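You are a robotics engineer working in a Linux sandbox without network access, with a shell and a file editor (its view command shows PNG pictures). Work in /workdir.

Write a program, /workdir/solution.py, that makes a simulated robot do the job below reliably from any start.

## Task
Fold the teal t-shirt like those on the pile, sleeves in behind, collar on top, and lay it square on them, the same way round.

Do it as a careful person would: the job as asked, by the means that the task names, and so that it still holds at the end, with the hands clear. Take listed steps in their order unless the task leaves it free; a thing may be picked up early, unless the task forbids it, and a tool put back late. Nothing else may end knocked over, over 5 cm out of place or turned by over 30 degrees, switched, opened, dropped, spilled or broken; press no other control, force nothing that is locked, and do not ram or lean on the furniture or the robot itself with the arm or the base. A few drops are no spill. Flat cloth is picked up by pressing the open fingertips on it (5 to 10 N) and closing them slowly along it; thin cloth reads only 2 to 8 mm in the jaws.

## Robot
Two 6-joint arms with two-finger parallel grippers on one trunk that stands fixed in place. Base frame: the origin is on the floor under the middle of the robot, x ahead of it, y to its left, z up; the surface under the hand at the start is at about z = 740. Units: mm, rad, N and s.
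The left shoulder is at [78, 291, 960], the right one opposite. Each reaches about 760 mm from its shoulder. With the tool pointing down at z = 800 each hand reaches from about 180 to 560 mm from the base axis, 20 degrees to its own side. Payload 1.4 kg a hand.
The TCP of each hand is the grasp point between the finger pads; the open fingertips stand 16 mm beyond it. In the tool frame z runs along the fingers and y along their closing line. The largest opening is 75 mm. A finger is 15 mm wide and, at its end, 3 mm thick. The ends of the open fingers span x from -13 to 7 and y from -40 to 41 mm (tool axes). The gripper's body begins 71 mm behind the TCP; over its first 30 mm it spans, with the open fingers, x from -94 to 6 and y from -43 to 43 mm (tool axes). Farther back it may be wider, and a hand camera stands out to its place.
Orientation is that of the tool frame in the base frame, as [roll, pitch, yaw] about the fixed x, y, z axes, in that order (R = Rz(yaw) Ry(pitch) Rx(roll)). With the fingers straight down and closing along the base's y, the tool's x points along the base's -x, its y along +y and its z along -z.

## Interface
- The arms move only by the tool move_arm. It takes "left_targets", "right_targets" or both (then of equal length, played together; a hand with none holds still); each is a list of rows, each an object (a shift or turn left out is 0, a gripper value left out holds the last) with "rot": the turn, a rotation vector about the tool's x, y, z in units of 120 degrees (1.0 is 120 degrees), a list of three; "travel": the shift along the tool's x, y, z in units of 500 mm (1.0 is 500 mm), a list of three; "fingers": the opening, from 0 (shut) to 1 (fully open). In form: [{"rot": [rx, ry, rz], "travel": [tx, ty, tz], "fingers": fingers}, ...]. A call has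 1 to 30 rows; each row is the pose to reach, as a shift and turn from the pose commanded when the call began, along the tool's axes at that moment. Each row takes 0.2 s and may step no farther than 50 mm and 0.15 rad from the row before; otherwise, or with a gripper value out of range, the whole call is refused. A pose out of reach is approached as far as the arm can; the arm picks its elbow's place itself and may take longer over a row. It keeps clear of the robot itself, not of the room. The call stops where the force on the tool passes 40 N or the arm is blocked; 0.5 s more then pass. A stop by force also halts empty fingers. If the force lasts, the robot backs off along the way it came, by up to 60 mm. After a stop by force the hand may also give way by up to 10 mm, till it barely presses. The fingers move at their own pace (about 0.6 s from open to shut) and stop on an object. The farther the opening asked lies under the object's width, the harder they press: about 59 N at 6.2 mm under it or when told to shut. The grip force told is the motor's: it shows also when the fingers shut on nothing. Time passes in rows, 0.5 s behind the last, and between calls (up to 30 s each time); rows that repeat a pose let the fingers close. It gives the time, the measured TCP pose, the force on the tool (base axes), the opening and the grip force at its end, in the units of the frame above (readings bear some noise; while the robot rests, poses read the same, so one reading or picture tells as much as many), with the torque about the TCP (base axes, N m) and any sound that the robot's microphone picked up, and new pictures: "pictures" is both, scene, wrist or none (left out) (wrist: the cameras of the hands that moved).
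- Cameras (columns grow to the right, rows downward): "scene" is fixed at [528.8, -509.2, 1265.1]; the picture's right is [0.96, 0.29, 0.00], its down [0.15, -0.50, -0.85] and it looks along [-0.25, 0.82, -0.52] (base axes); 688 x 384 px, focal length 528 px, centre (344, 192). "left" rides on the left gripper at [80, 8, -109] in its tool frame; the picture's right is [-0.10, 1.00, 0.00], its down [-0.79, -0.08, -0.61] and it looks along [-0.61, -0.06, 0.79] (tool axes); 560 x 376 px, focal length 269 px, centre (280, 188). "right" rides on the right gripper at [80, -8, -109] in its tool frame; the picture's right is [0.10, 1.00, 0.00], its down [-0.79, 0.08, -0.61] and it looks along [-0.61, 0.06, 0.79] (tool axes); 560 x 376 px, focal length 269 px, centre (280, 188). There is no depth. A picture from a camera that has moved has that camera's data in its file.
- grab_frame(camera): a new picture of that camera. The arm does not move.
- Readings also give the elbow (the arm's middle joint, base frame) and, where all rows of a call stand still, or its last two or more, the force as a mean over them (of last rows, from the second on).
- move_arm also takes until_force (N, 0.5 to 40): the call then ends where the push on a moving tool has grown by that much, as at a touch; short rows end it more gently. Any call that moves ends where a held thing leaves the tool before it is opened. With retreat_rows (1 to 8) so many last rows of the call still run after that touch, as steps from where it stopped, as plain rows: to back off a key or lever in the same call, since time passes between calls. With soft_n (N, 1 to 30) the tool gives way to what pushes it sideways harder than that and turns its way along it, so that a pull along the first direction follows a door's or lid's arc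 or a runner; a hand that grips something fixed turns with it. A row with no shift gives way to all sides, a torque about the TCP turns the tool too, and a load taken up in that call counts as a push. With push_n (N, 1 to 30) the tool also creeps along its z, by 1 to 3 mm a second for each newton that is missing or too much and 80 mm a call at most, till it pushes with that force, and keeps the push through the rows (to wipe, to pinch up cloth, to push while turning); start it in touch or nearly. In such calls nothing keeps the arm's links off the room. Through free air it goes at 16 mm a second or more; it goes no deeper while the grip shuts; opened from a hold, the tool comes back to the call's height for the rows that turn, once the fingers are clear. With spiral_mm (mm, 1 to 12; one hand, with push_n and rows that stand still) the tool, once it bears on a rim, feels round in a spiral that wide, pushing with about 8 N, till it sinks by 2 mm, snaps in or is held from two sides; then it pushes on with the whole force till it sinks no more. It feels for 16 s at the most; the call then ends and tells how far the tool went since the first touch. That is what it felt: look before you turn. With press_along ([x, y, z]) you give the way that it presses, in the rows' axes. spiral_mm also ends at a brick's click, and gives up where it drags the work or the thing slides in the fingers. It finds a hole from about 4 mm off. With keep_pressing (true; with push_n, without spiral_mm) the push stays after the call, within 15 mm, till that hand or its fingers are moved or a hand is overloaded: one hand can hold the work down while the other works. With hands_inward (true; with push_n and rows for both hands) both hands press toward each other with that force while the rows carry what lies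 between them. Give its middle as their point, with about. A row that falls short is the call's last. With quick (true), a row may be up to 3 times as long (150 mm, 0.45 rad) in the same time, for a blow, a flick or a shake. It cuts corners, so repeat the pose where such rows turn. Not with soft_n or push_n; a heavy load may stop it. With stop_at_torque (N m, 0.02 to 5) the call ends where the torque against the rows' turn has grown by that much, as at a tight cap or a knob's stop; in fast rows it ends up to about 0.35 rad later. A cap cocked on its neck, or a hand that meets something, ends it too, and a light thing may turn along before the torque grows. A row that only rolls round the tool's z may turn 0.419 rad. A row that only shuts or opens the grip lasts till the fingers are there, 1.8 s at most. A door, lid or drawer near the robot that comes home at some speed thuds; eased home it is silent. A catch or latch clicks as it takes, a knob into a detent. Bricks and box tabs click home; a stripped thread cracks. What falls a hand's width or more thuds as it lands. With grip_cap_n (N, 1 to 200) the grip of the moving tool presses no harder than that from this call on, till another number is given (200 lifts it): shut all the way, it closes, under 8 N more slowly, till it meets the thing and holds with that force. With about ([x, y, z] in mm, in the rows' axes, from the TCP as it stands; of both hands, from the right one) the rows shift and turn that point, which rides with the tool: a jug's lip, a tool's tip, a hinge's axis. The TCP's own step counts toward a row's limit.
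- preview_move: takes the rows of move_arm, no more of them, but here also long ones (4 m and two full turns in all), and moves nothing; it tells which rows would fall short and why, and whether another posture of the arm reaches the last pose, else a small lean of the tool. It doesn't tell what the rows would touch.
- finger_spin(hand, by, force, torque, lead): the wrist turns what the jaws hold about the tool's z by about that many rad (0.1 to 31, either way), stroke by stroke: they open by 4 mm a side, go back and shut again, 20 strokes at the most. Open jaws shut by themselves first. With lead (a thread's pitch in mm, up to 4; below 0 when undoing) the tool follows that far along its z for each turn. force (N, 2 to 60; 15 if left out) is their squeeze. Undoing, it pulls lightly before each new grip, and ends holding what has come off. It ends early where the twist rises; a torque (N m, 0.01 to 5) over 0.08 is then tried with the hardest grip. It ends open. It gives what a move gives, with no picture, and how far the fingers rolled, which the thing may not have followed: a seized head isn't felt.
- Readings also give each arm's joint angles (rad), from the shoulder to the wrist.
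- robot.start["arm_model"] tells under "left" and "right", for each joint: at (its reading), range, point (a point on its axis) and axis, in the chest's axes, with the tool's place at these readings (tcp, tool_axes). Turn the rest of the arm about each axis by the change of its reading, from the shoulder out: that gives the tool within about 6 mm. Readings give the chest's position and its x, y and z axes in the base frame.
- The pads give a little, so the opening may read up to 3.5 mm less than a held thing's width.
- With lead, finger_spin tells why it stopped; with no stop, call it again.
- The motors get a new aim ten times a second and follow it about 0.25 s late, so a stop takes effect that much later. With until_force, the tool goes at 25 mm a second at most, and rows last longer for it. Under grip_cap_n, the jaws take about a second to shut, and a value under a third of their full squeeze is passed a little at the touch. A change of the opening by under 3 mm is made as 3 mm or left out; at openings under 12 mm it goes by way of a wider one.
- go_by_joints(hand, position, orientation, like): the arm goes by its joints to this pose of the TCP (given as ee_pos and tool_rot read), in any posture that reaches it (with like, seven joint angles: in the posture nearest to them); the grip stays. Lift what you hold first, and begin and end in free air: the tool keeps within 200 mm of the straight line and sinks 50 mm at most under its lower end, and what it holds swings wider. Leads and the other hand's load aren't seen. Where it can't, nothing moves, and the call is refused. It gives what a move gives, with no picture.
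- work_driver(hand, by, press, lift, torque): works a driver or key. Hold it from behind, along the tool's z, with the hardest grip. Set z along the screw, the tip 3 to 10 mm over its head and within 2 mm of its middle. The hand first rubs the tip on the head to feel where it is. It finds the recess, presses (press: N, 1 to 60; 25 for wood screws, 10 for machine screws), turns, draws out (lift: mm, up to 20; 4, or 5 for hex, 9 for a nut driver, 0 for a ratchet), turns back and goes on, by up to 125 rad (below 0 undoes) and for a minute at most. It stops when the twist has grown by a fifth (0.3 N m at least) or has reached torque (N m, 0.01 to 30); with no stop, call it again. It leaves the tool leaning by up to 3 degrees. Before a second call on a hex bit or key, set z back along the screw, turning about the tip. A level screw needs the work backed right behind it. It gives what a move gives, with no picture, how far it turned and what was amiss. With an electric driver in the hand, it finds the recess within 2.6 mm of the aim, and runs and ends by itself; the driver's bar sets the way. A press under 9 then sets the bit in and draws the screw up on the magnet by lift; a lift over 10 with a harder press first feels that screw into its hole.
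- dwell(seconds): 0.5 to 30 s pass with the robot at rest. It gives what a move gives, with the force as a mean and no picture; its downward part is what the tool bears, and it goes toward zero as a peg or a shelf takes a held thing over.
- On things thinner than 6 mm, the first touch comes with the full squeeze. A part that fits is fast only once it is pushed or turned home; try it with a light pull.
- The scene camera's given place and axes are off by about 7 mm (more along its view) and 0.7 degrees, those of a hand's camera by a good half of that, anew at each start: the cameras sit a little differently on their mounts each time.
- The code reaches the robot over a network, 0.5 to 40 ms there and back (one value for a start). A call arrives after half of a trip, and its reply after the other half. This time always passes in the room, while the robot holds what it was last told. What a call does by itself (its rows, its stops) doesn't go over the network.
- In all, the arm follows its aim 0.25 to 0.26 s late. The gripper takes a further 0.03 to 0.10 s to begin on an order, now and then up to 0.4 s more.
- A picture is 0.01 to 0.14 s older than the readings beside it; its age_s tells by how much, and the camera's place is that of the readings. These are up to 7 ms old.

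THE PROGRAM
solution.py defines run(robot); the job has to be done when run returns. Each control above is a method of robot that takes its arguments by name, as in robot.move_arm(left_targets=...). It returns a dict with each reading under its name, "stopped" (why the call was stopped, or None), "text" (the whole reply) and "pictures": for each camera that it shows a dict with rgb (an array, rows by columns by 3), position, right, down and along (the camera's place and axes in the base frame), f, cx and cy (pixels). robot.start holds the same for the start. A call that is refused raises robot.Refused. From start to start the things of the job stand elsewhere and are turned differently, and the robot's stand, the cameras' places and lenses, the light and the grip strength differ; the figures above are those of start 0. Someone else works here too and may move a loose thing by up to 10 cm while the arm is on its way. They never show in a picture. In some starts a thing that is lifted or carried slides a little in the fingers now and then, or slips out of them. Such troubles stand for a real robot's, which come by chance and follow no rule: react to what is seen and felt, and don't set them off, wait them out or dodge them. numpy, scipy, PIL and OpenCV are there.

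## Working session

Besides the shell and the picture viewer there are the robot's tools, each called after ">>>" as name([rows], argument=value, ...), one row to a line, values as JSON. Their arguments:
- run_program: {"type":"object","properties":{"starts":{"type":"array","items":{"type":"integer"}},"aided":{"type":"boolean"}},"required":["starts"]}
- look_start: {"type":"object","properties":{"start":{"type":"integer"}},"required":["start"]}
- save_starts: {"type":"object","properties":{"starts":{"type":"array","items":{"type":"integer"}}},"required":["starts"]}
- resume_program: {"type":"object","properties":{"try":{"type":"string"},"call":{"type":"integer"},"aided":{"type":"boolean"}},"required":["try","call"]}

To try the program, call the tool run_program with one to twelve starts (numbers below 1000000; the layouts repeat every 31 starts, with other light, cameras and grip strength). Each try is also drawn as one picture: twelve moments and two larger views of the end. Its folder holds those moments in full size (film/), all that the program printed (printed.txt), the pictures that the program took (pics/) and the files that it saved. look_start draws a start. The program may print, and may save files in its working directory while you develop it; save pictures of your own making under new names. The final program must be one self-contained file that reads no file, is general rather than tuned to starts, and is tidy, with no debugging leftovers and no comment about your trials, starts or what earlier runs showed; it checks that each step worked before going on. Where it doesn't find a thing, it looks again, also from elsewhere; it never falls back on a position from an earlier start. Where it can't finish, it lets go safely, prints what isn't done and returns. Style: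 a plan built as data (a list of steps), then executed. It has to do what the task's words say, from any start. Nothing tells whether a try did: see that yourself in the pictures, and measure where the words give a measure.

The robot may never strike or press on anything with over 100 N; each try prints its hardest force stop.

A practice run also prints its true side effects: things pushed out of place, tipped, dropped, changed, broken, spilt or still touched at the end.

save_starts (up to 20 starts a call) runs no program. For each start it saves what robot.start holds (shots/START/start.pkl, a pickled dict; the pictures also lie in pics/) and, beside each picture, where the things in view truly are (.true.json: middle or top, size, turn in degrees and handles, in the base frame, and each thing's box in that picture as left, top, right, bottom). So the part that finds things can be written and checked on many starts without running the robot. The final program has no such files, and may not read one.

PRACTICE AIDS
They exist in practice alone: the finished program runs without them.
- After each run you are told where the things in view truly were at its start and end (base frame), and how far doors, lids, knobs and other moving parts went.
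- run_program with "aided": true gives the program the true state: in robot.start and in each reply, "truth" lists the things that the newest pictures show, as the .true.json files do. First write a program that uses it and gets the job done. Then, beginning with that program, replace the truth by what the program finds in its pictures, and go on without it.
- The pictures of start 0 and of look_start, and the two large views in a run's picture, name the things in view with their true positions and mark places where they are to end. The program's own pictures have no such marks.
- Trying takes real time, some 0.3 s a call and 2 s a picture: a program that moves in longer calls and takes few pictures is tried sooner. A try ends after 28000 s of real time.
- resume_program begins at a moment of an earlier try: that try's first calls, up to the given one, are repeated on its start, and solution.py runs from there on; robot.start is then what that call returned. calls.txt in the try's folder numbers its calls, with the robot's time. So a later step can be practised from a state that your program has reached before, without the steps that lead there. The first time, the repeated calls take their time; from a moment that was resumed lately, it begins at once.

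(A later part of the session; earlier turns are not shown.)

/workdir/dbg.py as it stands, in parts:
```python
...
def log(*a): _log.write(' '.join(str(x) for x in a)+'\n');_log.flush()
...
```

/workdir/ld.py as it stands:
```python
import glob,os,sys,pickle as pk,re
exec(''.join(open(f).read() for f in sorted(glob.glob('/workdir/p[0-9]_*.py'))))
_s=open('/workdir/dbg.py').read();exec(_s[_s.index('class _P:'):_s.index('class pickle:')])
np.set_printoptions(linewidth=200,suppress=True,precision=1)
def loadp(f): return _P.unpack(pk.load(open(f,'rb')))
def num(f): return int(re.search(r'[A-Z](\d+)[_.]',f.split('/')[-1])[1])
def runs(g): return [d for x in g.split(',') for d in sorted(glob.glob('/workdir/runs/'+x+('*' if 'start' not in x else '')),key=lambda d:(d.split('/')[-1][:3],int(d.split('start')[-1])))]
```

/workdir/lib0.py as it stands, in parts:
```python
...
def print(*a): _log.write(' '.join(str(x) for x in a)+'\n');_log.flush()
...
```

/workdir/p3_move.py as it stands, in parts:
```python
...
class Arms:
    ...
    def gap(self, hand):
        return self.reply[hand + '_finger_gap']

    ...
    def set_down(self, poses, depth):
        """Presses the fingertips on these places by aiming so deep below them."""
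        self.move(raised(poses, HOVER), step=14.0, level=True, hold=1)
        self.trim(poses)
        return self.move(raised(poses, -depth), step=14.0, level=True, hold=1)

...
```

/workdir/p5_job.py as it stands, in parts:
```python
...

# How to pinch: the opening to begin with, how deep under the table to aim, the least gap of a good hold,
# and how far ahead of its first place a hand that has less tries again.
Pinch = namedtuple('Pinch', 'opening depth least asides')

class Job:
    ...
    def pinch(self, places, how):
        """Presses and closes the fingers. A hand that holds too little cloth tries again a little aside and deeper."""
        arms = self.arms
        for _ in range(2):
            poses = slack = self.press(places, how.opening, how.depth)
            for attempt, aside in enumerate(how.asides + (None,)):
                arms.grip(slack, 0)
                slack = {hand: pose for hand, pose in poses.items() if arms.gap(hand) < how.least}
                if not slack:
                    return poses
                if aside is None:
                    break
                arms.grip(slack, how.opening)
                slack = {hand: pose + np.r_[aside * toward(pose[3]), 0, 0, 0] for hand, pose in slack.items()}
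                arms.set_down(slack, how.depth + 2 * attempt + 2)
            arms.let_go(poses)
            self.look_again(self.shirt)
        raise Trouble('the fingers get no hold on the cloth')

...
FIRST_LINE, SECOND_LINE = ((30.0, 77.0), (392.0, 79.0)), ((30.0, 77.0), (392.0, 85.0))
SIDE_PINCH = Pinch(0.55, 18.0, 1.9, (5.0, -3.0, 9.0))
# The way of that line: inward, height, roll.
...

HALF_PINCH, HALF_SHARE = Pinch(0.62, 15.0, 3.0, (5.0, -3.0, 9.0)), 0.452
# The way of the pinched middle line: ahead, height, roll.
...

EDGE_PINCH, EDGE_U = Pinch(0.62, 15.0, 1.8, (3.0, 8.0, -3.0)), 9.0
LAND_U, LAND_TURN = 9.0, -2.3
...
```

```bash
cd /workdir; cat p4_push.py; cat dbg.py; cat x7.py; cat z9.py; cat z10.py
```

```text
# ---------------------------------------------------------------- pushing the pile

# The pile slips along the fingers, so it only goes square to the face that is pushed, on a curve that
# depends on where the face is pushed. A face: that way, its distance from the middle, the tightest curve in degrees a mm.
Face = namedtuple('Face', 'way depth bend')
FROM_RIGHT, FROM_LEFT, FROM_FAR = FACES = Face(90, 98.0, 0.3), Face(-90, 91.0, 0.3), Face(180, 122.0, 0.12)
HALF_SIZE, SPREAD, STANDOFF = np.array([118.0, 95.0]), 105.0, 30.0
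# The right hand pushes the lowest shirt with the straight backs of its fingers, tips first. Where the wrist
# can't turn them square to the face, it pushes a short way with the shut fingers held aslant.
Pusher = namedtuple('Pusher', 'slant tilt opening longest')
PUSHERS = Pusher(0, -8, 1.0, 500), Pusher(-30, -14, 0.05, 110), Pusher(30, -14, 0.05, 110)


class Stroke(namedtuple('Stroke', 'start face length swing')):
    """A push of the pile along a steady curve."""

    def box(self, share=1.0):
        swing = share * self.swing
        chord = share * self.length * np.sinc(swing / 360) * toward(self.start.angle + self.face.way + swing / 2)
        return Frame(*(self.start.at(0) + chord)[:2], self.start.angle + swing)

    def shares(self):
        return np.linspace(0, 1, int(self.length / 25) + 2)

    def effort(self):
        return 0.4 + self.length / 300 + 0.4 * (self.swing / self.face.bend / (self.length + 1)) ** 4

    def fingers(self, pusher, share, off, aside, lean):
        """The pushing hand's pose, tilted up to that lean where it has to be; None where it doesn't reach."""
        box = self.box(share)
        face = box._replace(angle=box.angle + self.face.way)
        point = face.at(-self.face.depth - off, aside - SPREAD ** 2 * np.radians(self.swing) / self.length)
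        for tilt in np.arange(pusher.tilt, max(lean, off / 3) + 1, 4):
            pose = pose_at(point, wrap(face.angle + 180 + pusher.slant), tilt)
            if clearances({'right': pose}).min() > CLEARANCE:
                return pose
        return None

    def doable(self, lean):
        """The longest part of the stroke that the hand can make, its poses from standing off to standing off, its opening."""
        for pusher in PUSHERS:
            for aside in (0, -18, 18) if pusher.slant == 0 else (0,):
                poses, part = [self.fingers(pusher, 0, STANDOFF, aside, lean)], None
                for share in self.shares() if poses[0] is not None else ():
                    pushing, leaving = (self.fingers(pusher, share, off, aside, lean) for off in (0, STANDOFF))
                    if pushing is None or leaving is None or share * self.length > pusher.longest:
                        break
                    poses.append(pushing)
                    if share == 1 or share * self.length > 70:
                        part = self._replace(length=share * self.length, swing=share * self.swing), poses + [leaving], pusher.opening
                if part:
                    return part
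        return None


def ride(pose, following):
    """How far above its command the right hand pushes on its way from a pose to the following one.

    Joint friction holds it up while the arm stretches, and the pile's drag lifts it when it pushes toward its shoulder."""
    def outward(point):
        return (point - ARM_BASE['right'])[:2]

    start, end = (np.linalg.norm(outward(tcp + axes @ WRIST)) for tcp, axes in map(tool_of, (pose, following)))
    friction = 0.018 * (np.linalg.norm(outward(pose[:3])) - 215) * (1 if end >= start else -1) - 1
    return friction + 13 * max(0, np.cos(np.radians(pose[3] - bearing(outward(pose[:3]))))) ** 2


def miss(box, goal, tolerance):
    """How far a frame is from a goal, in units of the tolerance along it, across it and in heading."""
    return np.linalg.norm(np.r_[goal.to_local(box.at(0)), box.angle - goal.angle] / tolerance)


def room_between(one, other):
    """The gap between two folded shirts with these middles, below zero where they overlap."""
    gaps = []
    for box, neighbour in ((one, other), (other, one)):
        corners = box.to_local(neighbour.to_world(HALF_SIZE * [(1, 1), (1, -1), (-1, -1), (-1, 1)]))
        gaps += list(np.maximum(corners.min(0), -corners.max(0)) - HALF_SIZE)
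    return max(gaps)


def closing_strokes(start, goal, tolerance):
    """For each face that lies away from a goal, the stroke that ends nearest to the goal."""
    chord = start.to_local(goal.at(0))
    distance = np.linalg.norm(chord) + 1e-3
    weights = np.array([np.radians(distance / 2) / tolerance[0], 1 / tolerance[2]]) ** 2
    for face in FACES:
        course, most = wrap(bearing(chord) - face.way), face.bend * distance
        swing = np.clip(np.average([2 * course, goal.angle - start.angle], weights=weights), -most, most)
        if abs(course) < 60:
            yield Stroke(start, face, distance * np.cos(np.radians(course - swing / 2)) / np.sinc(swing / 360), swing)


def next_stroke(start, goal, tolerance, obstacle, lean):
    """The first stroke of the easiest way to a goal that keeps clear of the obstacle, as doable() gives it.

    None where no stroke is of use."""
    def cost(strokes):
        return 2 * max(miss(strokes[-1].box(), goal, tolerance), 0.4) + sum(stroke.effort() for stroke in strokes)

    def clear(strokes):
        boxes = (stroke.box(share) for stroke in strokes for share in stroke.shares()[1:])
        return obstacle is None or all(room_between(box, obstacle) > 8 for box in boxes)

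    ways = []
    for pull in [[]] + [[Stroke(start, FROM_FAR, length, swing)] for length in (40, 80, 120) for swing in (0, length * FROM_FAR.bend)]:
        box = pull[0].box() if pull else start
        curves = [Stroke(box, face, length, share * face.bend * length) for face in (FROM_RIGHT, FROM_LEFT)
                  for length in range(60, 340, 30) for share in np.linspace(-1, 1, 21)]
        ways += [pull + [last] for last in closing_strokes(box, goal, tolerance)]
        ways += [pull + [curve, last] for curve in curves for last in closing_strokes(curve.box(), goal, tolerance)]
    for strokes in filter(clear, sorted(ways, key=cost)[:400]):
        if cost(strokes) > 2 * miss(start, goal, tolerance):
            break
        if all(stroke.doable(lean) for stroke in strokes):
            return strokes[0].doable(lean)
    return None


# ================= debugging wrapper (not part of the final program)
import pickle,time,base64,zlib,traceback,copy
np.set_printoptions(linewidth=200,suppress=True,precision=1)
_log=open('log.txt','w');_N=[0];_step=[''];_cnt=[0];_T={};_t0=time.time()
def log(*a): _log.write(' '.join(str(x) for x in a)+'\n');_log.flush()
def _f(x): return ','.join('%.0f'%v for v in x)
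STARTS={0: [289, 167, 989, 311, -119, 984], 1: [265, 61, 1002, 342, -197, 953], 2: [313, 112, 954, 256, -98, 1012], 3: [331, 217, 980, 272, -33, 988], 4: [322, 80, 953, 356, -169, 953], 5: [284, 177, 1017, 316, -112, 953], 6: [316, 104, 954, 296, -151, 1019], 7: [269, 44, 954, 292, -162, 1017], 8: [362, 159, 953, 320, -95, 953], 9: [265, 65, 1004, 351, -177, 953], 10: [355, 278, 952, 268, -54, 991], 11: [300, 147, 1024, 381, -186, 953], 12: [324, 227, 953, 268, -67, 1014], 13: [343, 198, 953, 320, -98, 953], 14: [345, 255, 976, 269, -49, 953], 15: [336, 210, 953, 318, -97, 953], 16: [321, 88, 954, 354, -173, 953], 17: [268, 45, 954, 296, -152, 1025], 18: [293, 160, 991, 271, -39, 954], 19: [264, 74, 979, 317, -234, 1000], 20: [377, 216, 953, 312, -117, 953], 21: [262, 81, 1016, 299, -146, 987], 22: [316, 234, 1008, 268, -43, 952], 23: [295, 156, 1009, 326, -74, 953], 24: [269, 44, 953, 381, -288, 952], 25: [290, 164, 990, 317, -102, 953], 26: [346, 248, 976, 268, -46, 953], 27: [304, 132, 952, 289, -166, 1003], 28: [272, 34, 953, 338, -204, 982], 29: [305, 139, 982, 307, -131, 953], 30: [315, 108, 953, 356, -170, 953]}
def layout(st): return min(STARTS,key=lambda k:np.linalg.norm(np.r_[st["left_ee_pos"],st["right_ee_pos"]]-STARTS[k]))
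class Spy:
    def __init__(s,r): s.r=r;s.start=r.start;s.Refused=r.Refused;s.note(r.start)
    def note(s,l):
        for t in l.get('truth') or []:
            _T['shirt' if 'own_corners' in t else ('top' if t['centre'][2]>765 else 'low') if t['name'].startswith('folded') else t['name']]=t
        for c,p in (l.get('pictures') or {}).items(): cv2.imwrite('%s%d_%s.jpg'%(_step[0],_cnt[0],c),p['rgb'][...,::-1])
        if l.get('pictures'): _cnt[0]+=1
    def __getattr__(s,n):
        def call(**k):
            l=getattr(s.r,n)(**k);_N[0]+=1;s.note(l)
            x=[t for t in l['text'].split('\n') if not t.startswith(('clock','left_','right_','chest','left joints','right joints','stops so far'))]
            if x: log('  NOTE',_N[0],x)
            return l
        return call
_play=Arms.play;WATCH=[0]
def play(s,path,fingers=None,pictures=None,**o):
    extra=(fingers==0 or isinstance(fingers,list)) and not pictures and PICS
    if extra: pictures='both'
    worst=min(clearances({**s.others(p),**p}).min() for p in path)
    r=_play(s,path,fingers,pictures,**o)
    if extra and 'left' not in path[0] and WATCH[0]: cv2.imwrite('%s%d_left.jpg'%(_step[0],_cnt[0]-1),s.robot.r.grab_frame(camera='left')['pictures']['left']['rgb'][...,::-1]);_N[0]+=1
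    log('   c%d t%.0f'%(_N[0],s.reply['clock']),'[%s%d]'%(_step[0],_cnt[0]-1) if pictures else '','TIGHT%.0f'%worst if worst<5 else '',*['| %s %s lag %s F%s g%.1f'%(h[0],_f(s.pose(h)),_f(s.reading(h)-s.command[h]),_f(s.reply[h+'_wrist_force']),s.gap(h)) for h in path[0]])
    return r
Arms.play=play
_loc=Job.locate
def locate(s,views,guess,others):
    f=_loc(s,views,guess,others);log('  locate',len(views),f.numbers,'m%.2f'%f.match,*(['box',np.r_[f.box()[0],f.box()[1:]]] if len(f.lay.folded)==2 else []))
    pickle.dump((views,guess,s.arms.calibration,others,f),open('fit_%s%d.pkl'%(_step[0],_cnt[0]-1),'wb'))
    return f
Job.locate=locate
_und=Job.undisturbed
def und(s,v):
    r=_und(s,v);log('  undisturbed',r);return r
Job.undisturbed=und
_push=push
def push(job,stroke,poses,opening):
    log('  PUSH',np.array(stroke.start),'way %d L %.0f swing %.0f'%(stroke.face.way,stroke.length,stroke.swing),'->',np.array(stroke.box()),'open',opening,poses[1],'| truth',*[_f(_T[k]['centre'][:2]+[_T[k]['yaw']+90]) for k in('top','low') if k in _T])
    return _push(job,stroke,poses,opening)
WATCHING=globals().get('WATCHING',0)
class _P:
    @staticmethod
    def pack(o):
        if isinstance(o,(Frame,Lay)): return (type(o).__name__,[_P.pack(x) for x in o])
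        if isinstance(o,(Job,Arms,Shape,Calibration,View)): return (type(o).__name__,{k:_P.pack(v) for k,v in o.__dict__.items() if k not in('robot','reply')})
        if isinstance(o,(list,tuple)): return (type(o).__name__,[_P.pack(x) for x in o])
        return ('raw',o)
    @staticmethod
    def unpack(x):
        k,v=x
        if k=='raw': return v
        if k in('list','tuple'): return {'list':list,'tuple':tuple}[k](_P.unpack(y) for y in v)
        if k in('Frame','Lay'): return globals()[k](*[_P.unpack(y) for y in v])
        o=globals()[k].__new__(globals()[k]);o.__dict__.update({a:_P.unpack(b) for a,b in v.items()});return o
class pickle:
    import pickle as p
    dump=staticmethod(lambda o,f:pickle.p.dump(_P.pack(o),f));loads=staticmethod(lambda b:_P.unpack(pickle.p.loads(b)))
_perform=Job.perform;Job.perform=lambda s,a:a(s)
def _wrap(i,name,fn):
    def step(job):
        _step[0]='ABCDEFGHIJKLMNO'[i];_cnt[0]=0;log('STEP',_step[0],name)
        try: _perform(job,fn)
        except Exception as e: log('  FAILED',traceback.format_exc() if not isinstance(e,Trouble) else e);raise
        finally:
            t=_T.get('shirt')
            if t: log('  truth own',np.array(t['own_corners'],int).tolist(),'ext',np.array(t['corners'],int)[:,:2].tolist(),'neck',_f(t['neck']),'top',t['top_z'],'| piles',*[_f(_T[k]['centre'][:2]+[_T[k]['yaw']+90]) for k in('top','low') if k in _T])
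        j=copy.copy(job);j.flat_views=[];j.close_views=[];j.earlier_calibration=job.arms.calibration
        pickle.dump((job.arms.reply['clock'],list(job.arms.reply['right_ee_pos']),i+1,_N[0],j),open('state%s.pkl'%_step[0],'wb'));log('  END',_step[0],'call',_N[0],'real %.0f'%(time.time()-_t0))
    return name,step
def run(robot):
    _step[0]='S';spy=Spy(robot);job=Job(spy);first=0
    for b in STATES:
        clock,pos,i,n,j=pickle.loads(zlib.decompress(base64.b64decode(b)))
        if abs(clock-robot.start['clock'])<.5 and np.allclose(pos,robot.start['right_ee_pos'],atol=1):
            j.arms.robot=spy;j.arms.reply=robot.start;job.__dict__.update(j.__dict__);first=i;_N[0]=n
    assert first or robot.start['clock']<1
    if 'variant' in globals(): log('  variant',variant(layout(robot.start) if not first else None))
    execute(job,[_wrap(i,*s) for i,s in enumerate(PLAN)][first:LAST])

def experiment(job):
    arms=job.arms;fr=job.shirt.frame;rng=np.random.default_rng(int(job.arms.robot.start['left_ee_pos'][0]*10))
    V=[(.55,18,30),(.72,18,30),(.55,11,30),(.55,18,14),(.42,18,30),(.55,26,30)]
    for n,k in enumerate(np.r_[rng.permutation(6),rng.permutation(6)]):
        op,depth,u=V[k];v=rng.uniform(100,120)
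        poses={h:pose_at(fr.at(u,s*v),fr.angle,-8) for h,s in zip(HANDS,SIDES)}
        poses=raised(make_room(raised(poses,-depth),{},level=True)[0],depth)
        arms.travel(raised(poses,60),fingers=op)
        arms.set_down(poses,depth);F=[arms.reply[h+'_wrist_force'][2] for h in HANDS]
        t=arms.reply['clock'];arms.grip(poses,0);g=[arms.gap(h) for h in HANDS];t=arms.reply['clock']-t
        arms.move(raised(poses,60),step=30.,fingers=0,hold=1);g2=[arms.gap(h) for h in HANDS]
        arms.move(raised(poses,-5),step=30.,fingers=0)
        arms.grip(poses,op)
        log('RES',n,k,*g,*g2,*F,'%.1f'%t,*['%.0f'%poses[h][4] for h in HANDS])
        if n%4==3:
            arms.travel(raised(poses,100));job.look_again(job.shirt);fr=job.shirt.frame
PLAN[3:]=[('experiment',experiment)]
from ld import *
R=[]
for d in runs(sys.argv[1]):
    lg=open(d+'/log.txt').read();o=''
    if 'END E' not in lg or 'STEP D' not in lg: continue
    r=[]
    for st in 'DE':
        part=lg.split('STEP '+st)[1].split('END '+st)[0];ls=part.split('\n')
        rows=[re.findall(r'\| ([lr]) (\S+) lag (\S+) F\S+ g([\d.]+)',l) for l in ls];rows=[m for m in rows if len(m)==2]
        k=[i for i,m in enumerate(rows) if all(float(x[3])<12 for x in m) and float(m[0][1].split(',')[2])>850][-1]
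        P=lambda m:[np.array(x[1].split(','),float) for x in m];top,grip,end=P(rows[k]),P(rows[k-1]),P(rows[k+1])
        t=re.findall(r'truth own (.*) ext (.*) neck (\S+) top (\S+) ',part)[-1];own=np.array(eval(t[0]));neck=np.array(eval(t[2]))
        sh=loadp(d+f'/state{st}.pkl')[-1].shirt;fr=sh.box()[0] if st=='E' else sh.frame;side=1 if rows[k][0][0]=='l' else -1
        uv=fr.to_local(own);mine,other=(3,2) if side>0 else (2,3);hm,ho=(0,1) if side>0 else (1,0)
        o+=' | %s %s h far %3.0f near %3.0f in %3.0f gaps %s %s sleeve %3.0f,%4.0f'%(st,'LR'[side<0],top[0][2]-740,top[1][2]-740,abs(top[0][1]-grip[0][1]),rows[k][0][3],rows[k][1][3],uv[mine,0],side*uv[mine,1])
        if st=='E': o+=' first %3.0f,%3.0f'%(uv[other,0],side*uv[other,1])
        o+=' hem %3.0f,%3.0f top %s'%(side*uv[hm,1],side*uv[ho,1],t[3][:3]);r.append(float(t[3]))
    R.append((r[1],d[-11:]+o))
for x in sorted(R): print(x[1])
from ld import *
R=[]
for d in runs(sys.argv[1]):
    if not os.path.exists(d+'/log.txt'): continue
    lg=open(d+'/log.txt').read()
    for st in sys.argv[2]:
        if 'END '+st not in lg or 'STEP '+st not in lg: continue
        part=lg.split('STEP '+st)[1].split('END '+st)[0];ls=part.split('\n')
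        rows=[re.findall(r'\| ([lr]) (\S+) lag (\S+) F(\S+) g([\d.]+)',l) for l in ls];rows=[m for m in rows if m]
        ks=[i for i,m in enumerate(rows) if len(m)==2 and all(float(x[4])<12 for x in m) and float(m[0][1].split(',')[2])>850]
        if not ks: continue
        k=ks[0];top=re.findall(r'top (\S+) ',part)[-1]
        for j,x in enumerate(rows[k]):
            gs=[y for m in rows[:k] for y in m if y[0]==x[0] and float(y[4])<12]
            R.append((float(gs[-1][4]),'%s %s %s%d grips %s top-gap %s  z %s  pose %s F %s'%(d[-11:],st,x[0],j,[y[4] for y in gs],x[4],top,gs[0][1],gs[0][3]),len(gs)))
print(len(R),np.histogram([r[0] for r in R],[0,2,2.5,2.75,3,3.25,3.5,4,4.5,9])[0])
for r in sorted(R):
    if r[0]<float(sys.argv[3]) or r[2]>1: print(r[1])
```

```bash
cd /workdir; cat > z11.py <<'E'
import glob,numpy as np
R=[]
for d in sorted(glob.glob('runs/062_*')):
    for l in open(d+'/log.txt'):
        if l.startswith('RES'):
            x=list(map(float,l.split()[1:]))
            for h in (0,1): R.append((x[0],x[1],x[2+h],x[4+h],x[6+h],x[9+h]))
R=np.array(R)
for lim in (3,7,11):
    print('n<=',lim)
    for k in range(6):
        r=R[(R[:,1]==k)&(R[:,0]<=lim)&(R[:,2]>0.5)]
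        print(k,len(r),'grip mean %.2f min %.1f  lifted mean %.2f min %.1f  drop>1: %d  <3.3: %d'%(r[:,2].mean(),r[:,2].min(),r[:,3].mean(),r[:,3].min(),((r[:,2]-r[:,3])>1).sum(),(r[:,3]<3.3).sum()))
E
python3 z11.py; python3 z10.py '06[01]*' DE 3.45; cat ld.py
```

```text
n<= 3
0 14 grip mean 4.49 min 3.6  lifted mean 4.14 min 2.9  drop>1: 1  <3.3: 1
1 18 grip mean 5.59 min 3.2  lifted mean 4.42 min 3.0  drop>1: 6  <3.3: 4
2 18 grip mean 4.24 min 3.0  lifted mean 3.89 min 2.8  drop>1: 2  <3.3: 6
3 14 grip mean 4.21 min 3.0  lifted mean 3.91 min 3.0  drop>1: 1  <3.3: 2
4 18 grip mean 4.19 min 3.2  lifted mean 3.96 min 3.0  drop>1: 0  <3.3: 1
5 14 grip mean 4.57 min 3.2  lifted mean 4.17 min 3.2  drop>1: 2  <3.3: 2
n<= 7
0 38 grip mean 4.41 min 3.5  lifted mean 4.20 min 2.9  drop>1: 1  <3.3: 1
1 36 grip mean 5.20 min 2.2  lifted mean 4.49 min 2.2  drop>1: 7  <3.3: 5
2 30 grip mean 4.14 min 2.4  lifted mean 3.91 min 2.4  drop>1: 2  <3.3: 10
3 28 grip mean 3.85 min 1.8  lifted mean 3.65 min 1.8  drop>1: 1  <3.3: 8
4 30 grip mean 3.98 min 1.9  lifted mean 3.81 min 1.9  drop>1: 0  <3.3: 5
5 30 grip mean 4.13 min 2.2  lifted mean 3.90 min 1.9  drop>1: 2  <3.3: 3
n<= 11
0 44 grip mean 4.35 min 2.0  lifted mean 4.16 min 2.0  drop>1: 1  <3.3: 2
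1 44 grip mean 5.00 min 2.2  lifted mean 4.35 min 2.2  drop>1: 8  <3.3: 7
2 42 grip mean 4.08 min 2.4  lifted mean 3.90 min 2.4  drop>1: 2  <3.3: 11
3 38 grip mean 3.76 min 1.8  lifted mean 3.57 min 1.8  drop>1: 1  <3.3: 13
4 41 grip mean 3.90 min 1.4  lifted mean 3.74 min 1.4  drop>1: 0  <3.3: 7
5 44 grip mean 4.17 min 1.8  lifted mean 3.95 min 1.8  drop>1: 2  <3.3: 5
96 [ 0  1  3  2 11  7 37 29  6]
060_start55 E r0 grips ['2.4'] top-gap 2.4  z 765.0  pose 622,-62,744,-1,33,0 F -6,-2,6
060_start59 D l0 grips ['2.6'] top-gap 2.5  z 759.0  pose 616,12,745,7,38,-1 F -4,3,6
060_start34 D l1 grips ['2.7'] top-gap 2.7  z 758.0  pose 261,-59,743,26,-21,-1 F -2,4,8
061_start78 D r1 grips ['2.7'] top-gap 2.3  z 773.0  pose 236,-40,743,7,-17,0 F 3,-1,12
061_start62 E l0 grips ['2.8'] top-gap 2.8  z 764.0  pose 620,64,744,3,30,-1 F -1,-0,6
061_start72 E r1 grips ['2.9'] top-gap 2.2  z 779.0  pose 254,54,743,1,-12,1 F 3,0,10
060_start34 D r0 grips ['3.0'] top-gap 3.0  z 758.0  pose 628,14,747,18,39,1 F -3,-2,5
060_start53 D r0 grips ['3.0'] top-gap 3.0  z 760.0  pose 633,-22,747,-0,44,0 F 0,1,6
061_start80 D l1 grips ['3.0'] top-gap 3.0  z 760.0  pose 256,-77,742,10,-13,-1 F -1,4,10
060_start44 D r0 grips ['3.1'] top-gap 2.9  z 759.0  pose 629,-27,746,14,37,0 F -4,-3,7
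060_start38 E r0 grips ['3.2'] top-gap 3.2  z 765.0  pose 633,-63,743,-2,34,1 F -4,-3,4
060_start45 D r0 grips ['3.2'] top-gap 3.2  z 758.0  pose 633,25,747,0,48,1 F -5,-3,7
060_start55 E l1 grips ['3.2'] top-gap 3.0  z 765.0  pose 251,-51,743,-1,-13,-1 F 0,2,10
060_start57 D r0 grips ['3.2'] top-gap 3.2  z 760.0  pose 632,-6,747,11,39,1 F -4,-2,7
061_start72 D r0 grips ['3.2'] top-gap 3.2  z 760.0  pose 640,14,747,9,42,1 F -2,-2,6
061_start88 D r0 grips ['3.2'] top-gap 3.2  z 758.0  pose 634,0,747,12,40,1 F -2,-0,6
061_start90 E r0 grips ['3.2'] top-gap 3.2  z 768.0  pose 632,-58,746,0,37,1 F -3,-0,6
060_start47 E r0 grips ['3.3'] top-gap 3.3  z 765.0  pose 628,-63,744,-1,33,1 F -7,-3,7
060_start59 D r1 grips ['3.3'] top-gap 3.3  z 759.0  pose 244,-38,743,8,-17,0 F 0,-2,13
060_start59 E r0 grips ['3.3'] top-gap 3.2  z 764.0  pose 629,-63,744,-1,33,1 F -4,-1,6
061_start84 E l0 grips ['3.3'] top-gap 3.3  z 766.0  pose 627,62,745,0,36,-0 F -4,2,7
060_start48 E r0 grips ['3.4'] top-gap 3.4  z 766.0  pose 624,-63,744,-1,32,1 F 2,1,7
061_start62 D r0 grips ['3.4'] top-gap 3.4  z 759.0  pose 638,-32,745,11,36,0 F 1,1,6
061_start73 D r0 grips ['3.4'] top-gap 3.2  z 760.0  pose 612,-41,745,4,34,1 F -4,-1,7
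import glob,os,sys,pickle as pk,re
exec(''.join(open(f).read() for f in sorted(glob.glob('/workdir/p[0-9]_*.py'))))
_s=open('/workdir/dbg.py').read();exec(_s[_s.index('class _P:'):_s.index('class pickle:')])
np.set_printoptions(linewidth=200,suppress=True,precision=1)
def loadp(f): return _P.unpack(pk.load(open(f,'rb')))
def num(f): return int(re.search(r'[A-Z](\d+)[_.]',f.split('/')[-1])[1])
def runs(g): return [d for x in g.split(',') for d in sorted(glob.glob('/workdir/runs/'+x+('*' if 'start' not in x else '')),key=lambda d:(d.split('/')[-1][:3],int(d.split('start')[-1])))]
```

```bash
cd /workdir; cp p5_job.py old_p5_061.txt; python3 - <<'E'
s=open('p5_job.py').read()
s=s.replace('''# How to pinch: the opening to begin with, how deep under the table to aim, the least gap of a good hold,
# and how far ahead of its first place a hand that has less tries again.
Pinch = namedtuple('Pinch', 'opening depth least asides')''','''# How to pinch: the opening to begin with, how deep under the table to aim, each hand's gap in a good hold,
# how far ahead of its first place a hand that has less tries again, and the least gap that will do then.
Pinch = namedtuple('Pinch', 'opening depth good asides least')''')
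s=s.replace('''                slack = {hand: pose for hand, pose in poses.items() if arms.gap(hand) < how.least}
                if not slack:
                    return poses
                if aside is None:
                    break
''','''                slack = {hand: poses[hand] for hand, good in zip(poses, how.good) if arms.gap(hand) < good}
                if not slack or aside is None:
                    break
''')
s=s.replace('''                arms.set_down(slack, how.depth + 2 * attempt + 2)
''','''                arms.set_down(slack, how.depth + 2 * attempt + 2)
            if all(arms.gap(hand) >= how.least for hand in poses):
                return poses
''')
s=s.replace("Pinch(0.55, 18.0, 1.9, (5.0, -3.0, 9.0))","Pinch(0.55, 18.0, (2.3, 3.15), (5.0, -3.0, 9.0), 1.9)")
s=s.replace("Pinch(0.62, 15.0, 3.0, (5.0, -3.0, 9.0))","Pinch(0.62, 15.0, (3.0, 3.0), (5.0, -3.0, 9.0), 3.0)")
s=s.replace("Pinch(0.62, 15.0, 1.8, (3.0, 8.0, -3.0))","Pinch(0.62, 15.0, (1.8, 1.8), (3.0, 8.0, -3.0), 1.8)")
open('p5_job.py','w').write(s)
E
cat gw.py; cat ft.py; cat tv.py; python3 gw.py '061*' J
```

```text
# gw.py RUNS STEP [cols] : top views after a step in the TRUE top pile shirt's frame
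from cv import *
from tv import ortho
T=[];st=sys.argv[2]
for d in runs(sys.argv[1]):
    fs=sorted(glob.glob(f'{d}/fit_{st}*.pkl'),key=num)
    if not fs: print(d,'none');continue
    f=fs[-1];views,guess,cal,others,sh=loadp(f);lg=open(d+'/log.txt').read()
    t=re.findall(r'truth own (.*) ext (.*) neck (\S+) top (\S+) \| piles (\S+) ?(\S*)',lg.split('END '+st)[0])[-1];fr=Frame(*map(float,t[4].split(',')))
    v=[v for v in views if v.name=='right'][-1];im=cv2.imread(f.replace('fit_','').replace('.pkl','_right.jpg'));s=1.0;H=150;W=135
    im=ortho(v,cal,im,fr,H,W,795,s)[0];im=np.ascontiguousarray(np.clip(im*(125/np.percentile(im[...,1],60)),0,255).astype('u1'))
    px=lambda uv:(int((W-uv[1])/s),int((H-uv[0])/s))
    for e,c in((0,(0,255,0)),(25,(0,255,255))): cv2.rectangle(im,px((114.5+e,94.5+e)),px((-114.5-e,-94.5-e)),c,1)
    ext=fr.to_local(np.array(eval(t[1])));ext=ext[np.argsort(np.arctan2(ext[:,1],ext[:,0]))];neck=fr.to_local(np.array(eval(t[2])));hem=fr.to_local(np.array(eval(t[0])))
    for p in ext: cv2.circle(im,px(p),2,(0,0,255),-1)
    cv2.circle(im,px(neck),2,(255,0,255),-1)
    var=re.findall(r'variant (.*)',lg);b=sh.box()[0]
    cv2.putText(im,d.split('/')[-1].replace('start','')+' '+(var[-1] if var else '')+' top'+t[3][:3],(2,12),0,.45,(255,255,255),1);T.append(im)
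    low=Frame(*map(float,t[5].split(','))) if t[5] else fr;g=lambda a:' '.join('%4.0f,%4.0f'%tuple(p) for p in a)
    home=re.findall(r'piles ([-\d,]+)',lg)[0]
    print('%-11s'%d.split('/')[-1],'ext',g(ext),'neck',g([neck]),'top',t[3][:3],'fit',g([fr.to_local([b.x,b.y])]),'%4.1f'%(b.angle-fr.angle),'| low',g([fr.to_local([low.x,low.y])]),'%3.0f'%(low.angle-fr.angle),'| pile',t[4],'home',home)
n=int(sys.argv[3]) if len(sys.argv)>3 else 6
T+=[0*T[0]]*(-len(T)%n);cv2.imwrite('/workdir/pics/m.png',np.vstack([np.hstack(T[i:i+n]) for i in range(0,len(T),n)]))
from ld import *
for d in runs(sys.argv[1]):
  lg=open(d+'/log.txt').read();o=d[-11:]
  for st in sys.argv[2]:
    if not os.path.exists(d+f'/state{st}.pkl'): continue
    sh=loadp(d+f'/state{st}.pkl')[-1].shirt;fr,L,W=sh.box();t=re.findall(r'truth own (.*) ext (.*) neck (\S+) top (\S+) ',lg.split('END '+st)[0])[-1]
    ext=fr.to_local(np.array(eval(t[1])));ext=ext[np.argsort(np.arctan2(ext[:,1],ext[:,0]))];own=fr.to_local(np.array(eval(t[0])));nk=fr.to_local(np.array(eval(t[2])))
    f=lambda a:' '.join('%4.0f,%4.0f'%tuple(p) for p in a)
    o+=' | %s %3.0fx%3.0f a%5.1f fl%5.1f ext %s hem %s neck %s top %s'%(st,L,W,fr.angle,sh.frame.angle-fr.angle,f(ext),f(own[:2]),f([nk]),t[3][:3])
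  print(o)
from ld import *
def ortho(v,cal,im,fr,hu,hv,z,s):
    pl,ax=v.corrected(cal);U,V=np.meshgrid(np.arange(hu,-hu,-s),np.arange(hv,-hv,-s),indexing='ij');P=fr.to_world(np.stack([U,V],-1))
    d=(np.dstack([P,0*U+z])-pl)@ax;uv=d[...,:2]/d[...,2:]*v.focal+v.centre-.5
    return cv2.remap(im,uv[...,0].astype('f4'),uv[...,1].astype('f4'),cv2.INTER_CUBIC),V
def tile(d,st,s=1.3,H=250,k=-1):
    fs=sorted(glob.glob(f'{d}/fit_{st}*.pkl'),key=num)
    if not fs: return None
    f=fs[k];views,guess,cal,others,sh=loadp(f);n=num(f);two=len(sh.lay.folded)==2
    fr=sh.box()[0] if two else Frame(*sh.frame.at(225,-85*sum(sh.lay.folded))[:2],sh.frame.angle);hv=135 if two else 200 if sh.lay.folded else 280
    small=sh.numbers[3]>100
    if small: s=s*150/H;H=150
    last={v.name:v for v in views};o={c:ortho(v,cal,cv2.imread(f'{d}/{st}{n}_{c}.jpg'),fr,H,hv,TABLE+sh.lay.print_height*.8,s) for c,v in last.items() if c!='scene' and os.path.exists(f'{d}/{st}{n}_{c}.jpg')}
    im=o['right'][0]
    if 'left' in o:
        L,V=o['left'];w=np.clip(.5+V/30,0,1)[...,None];L=L*(np.median(im,axis=(0,1))/np.median(L,axis=(0,1)));im=w*L+(1-w)*im
    im=np.ascontiguousarray(np.clip(im*(125/np.percentile(im[...,1],60)),0,255).astype('u1'))
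    for u,v in fr.to_local(sh.outline()): cv2.circle(im,(int((hv-v)/s),int((H-u)/s)),2,(0,0,255),-1)
    cv2.putText(im,d.split('/')[-1].replace('start','')+' '+st+(' %.0fx%.0f'%sh.box()[1:] if two else ''),(2,12),0,.45,(255,255,255),1);return im
if __name__=='__main__':
    T=[t for d in runs(sys.argv[1]) for st in sys.argv[2] for t in [tile(d,st,float(sys.argv[3]) if len(sys.argv)>3 else 1.5)] if t is not None];rows=[[]]
    for t in T:
        if sum(x.shape[1] for x in rows[-1])+t.shape[1]>1700: rows.append([])
        rows[-1].append(t)
    h=min(t.shape[0] for t in T);rows=[np.hstack([t[:h] for t in r]) for r in rows];W=max(r.shape[1] for r in rows)
    cv2.imwrite('/workdir/pics/m.png',np.vstack([np.pad(r,((0,0),(0,W-r.shape[1]),(0,0))) for r in rows]))
061_start62 ext -113, -79  100, -88   98, 102 -116,  77 neck  111,   9 top 815 fit    4,   2  0.2 | low   11,   6   0 | pile 384,-66,6 home 380,-452,0
061_start63 ext -111, -78   95, -98   98,  86 -103,  84 neck  105, -14 top 813 fit    6,  -1 -2.2 | low   11,   6   0 | pile 392,-82,9 home 409,-442,-11
061_start64 ext -114, -72   93, -99  105,  90 -100,  93 neck  108,  -7 top 817 fit    5,   0 -2.5 | low   10,   6   0 | pile 390,-84,11 home 432,-429,-27
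061_start66 ext -127, -80   88,-108   94,  94 -113,  87 neck  102, -11 top 816 fit   -2,  -2 -4.6 | low   12,   3   0 | pile 380,-58,1 home 429,-439,22
061_start72 ext -103, -82  100,-100   86, 103 -106,  85 neck  111,  -2 top 822 fit    9,  -1 -2.8 | low   13,   5   0 | pile 382,-83,7 home 394,-312,-10
061_start73 ext -115, -78   96, -89  101,  81 -119,  74 neck  102,   2 top 817 fit    1,   1  0.4 | low   11,   5   0 | pile 382,-76,5 home 281,-466,-17
061_start78 ext -109, -84   96, -99   70,  99 -103,  97 neck  103,  -6 top 832 fit    8,   3 -0.4 | low   12,   6  -1 | pile 376,-108,12 home 392,-545,-6
061_start80 ext -110, -78   98, -92   96, 102 -106,  85 neck  107,  16 top 815 fit    4,   4  1.5 | low   12,   4  -2 | pile 404,-81,12 home 457,-308,-30
061_start81 ext -121, -81  103, -96   98,  99 -105,  76 neck  110,  -6 top 818 fit    8,   6 -1.5 | low   14,  -1  -5 | pile 373,-66,10 home 480,-586,-12
061_start84 ext -116, -81   99, -75   91,  89 -117,  74 neck   97,  11 top 820 fit   -4,   1  0.7 | low   15,   5  -1 | pile 387,-97,13 home 498,-373,-26
061_start88 ext -106, -85  100, -97   97,  93 -103,  80 neck  108,  -1 top 810 fit    8,  -4  0.5 | low   15,   6   0 | pile 402,-82,9 home 497,-367,-19
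061_start90 ext -110, -74   93,-112  100,  83 -105,  77 neck  108, -17 top 816 fit    4,  -5 -2.0 | low   14,   2  -2 | pile 378,-91,11 home 454,-630,22
```

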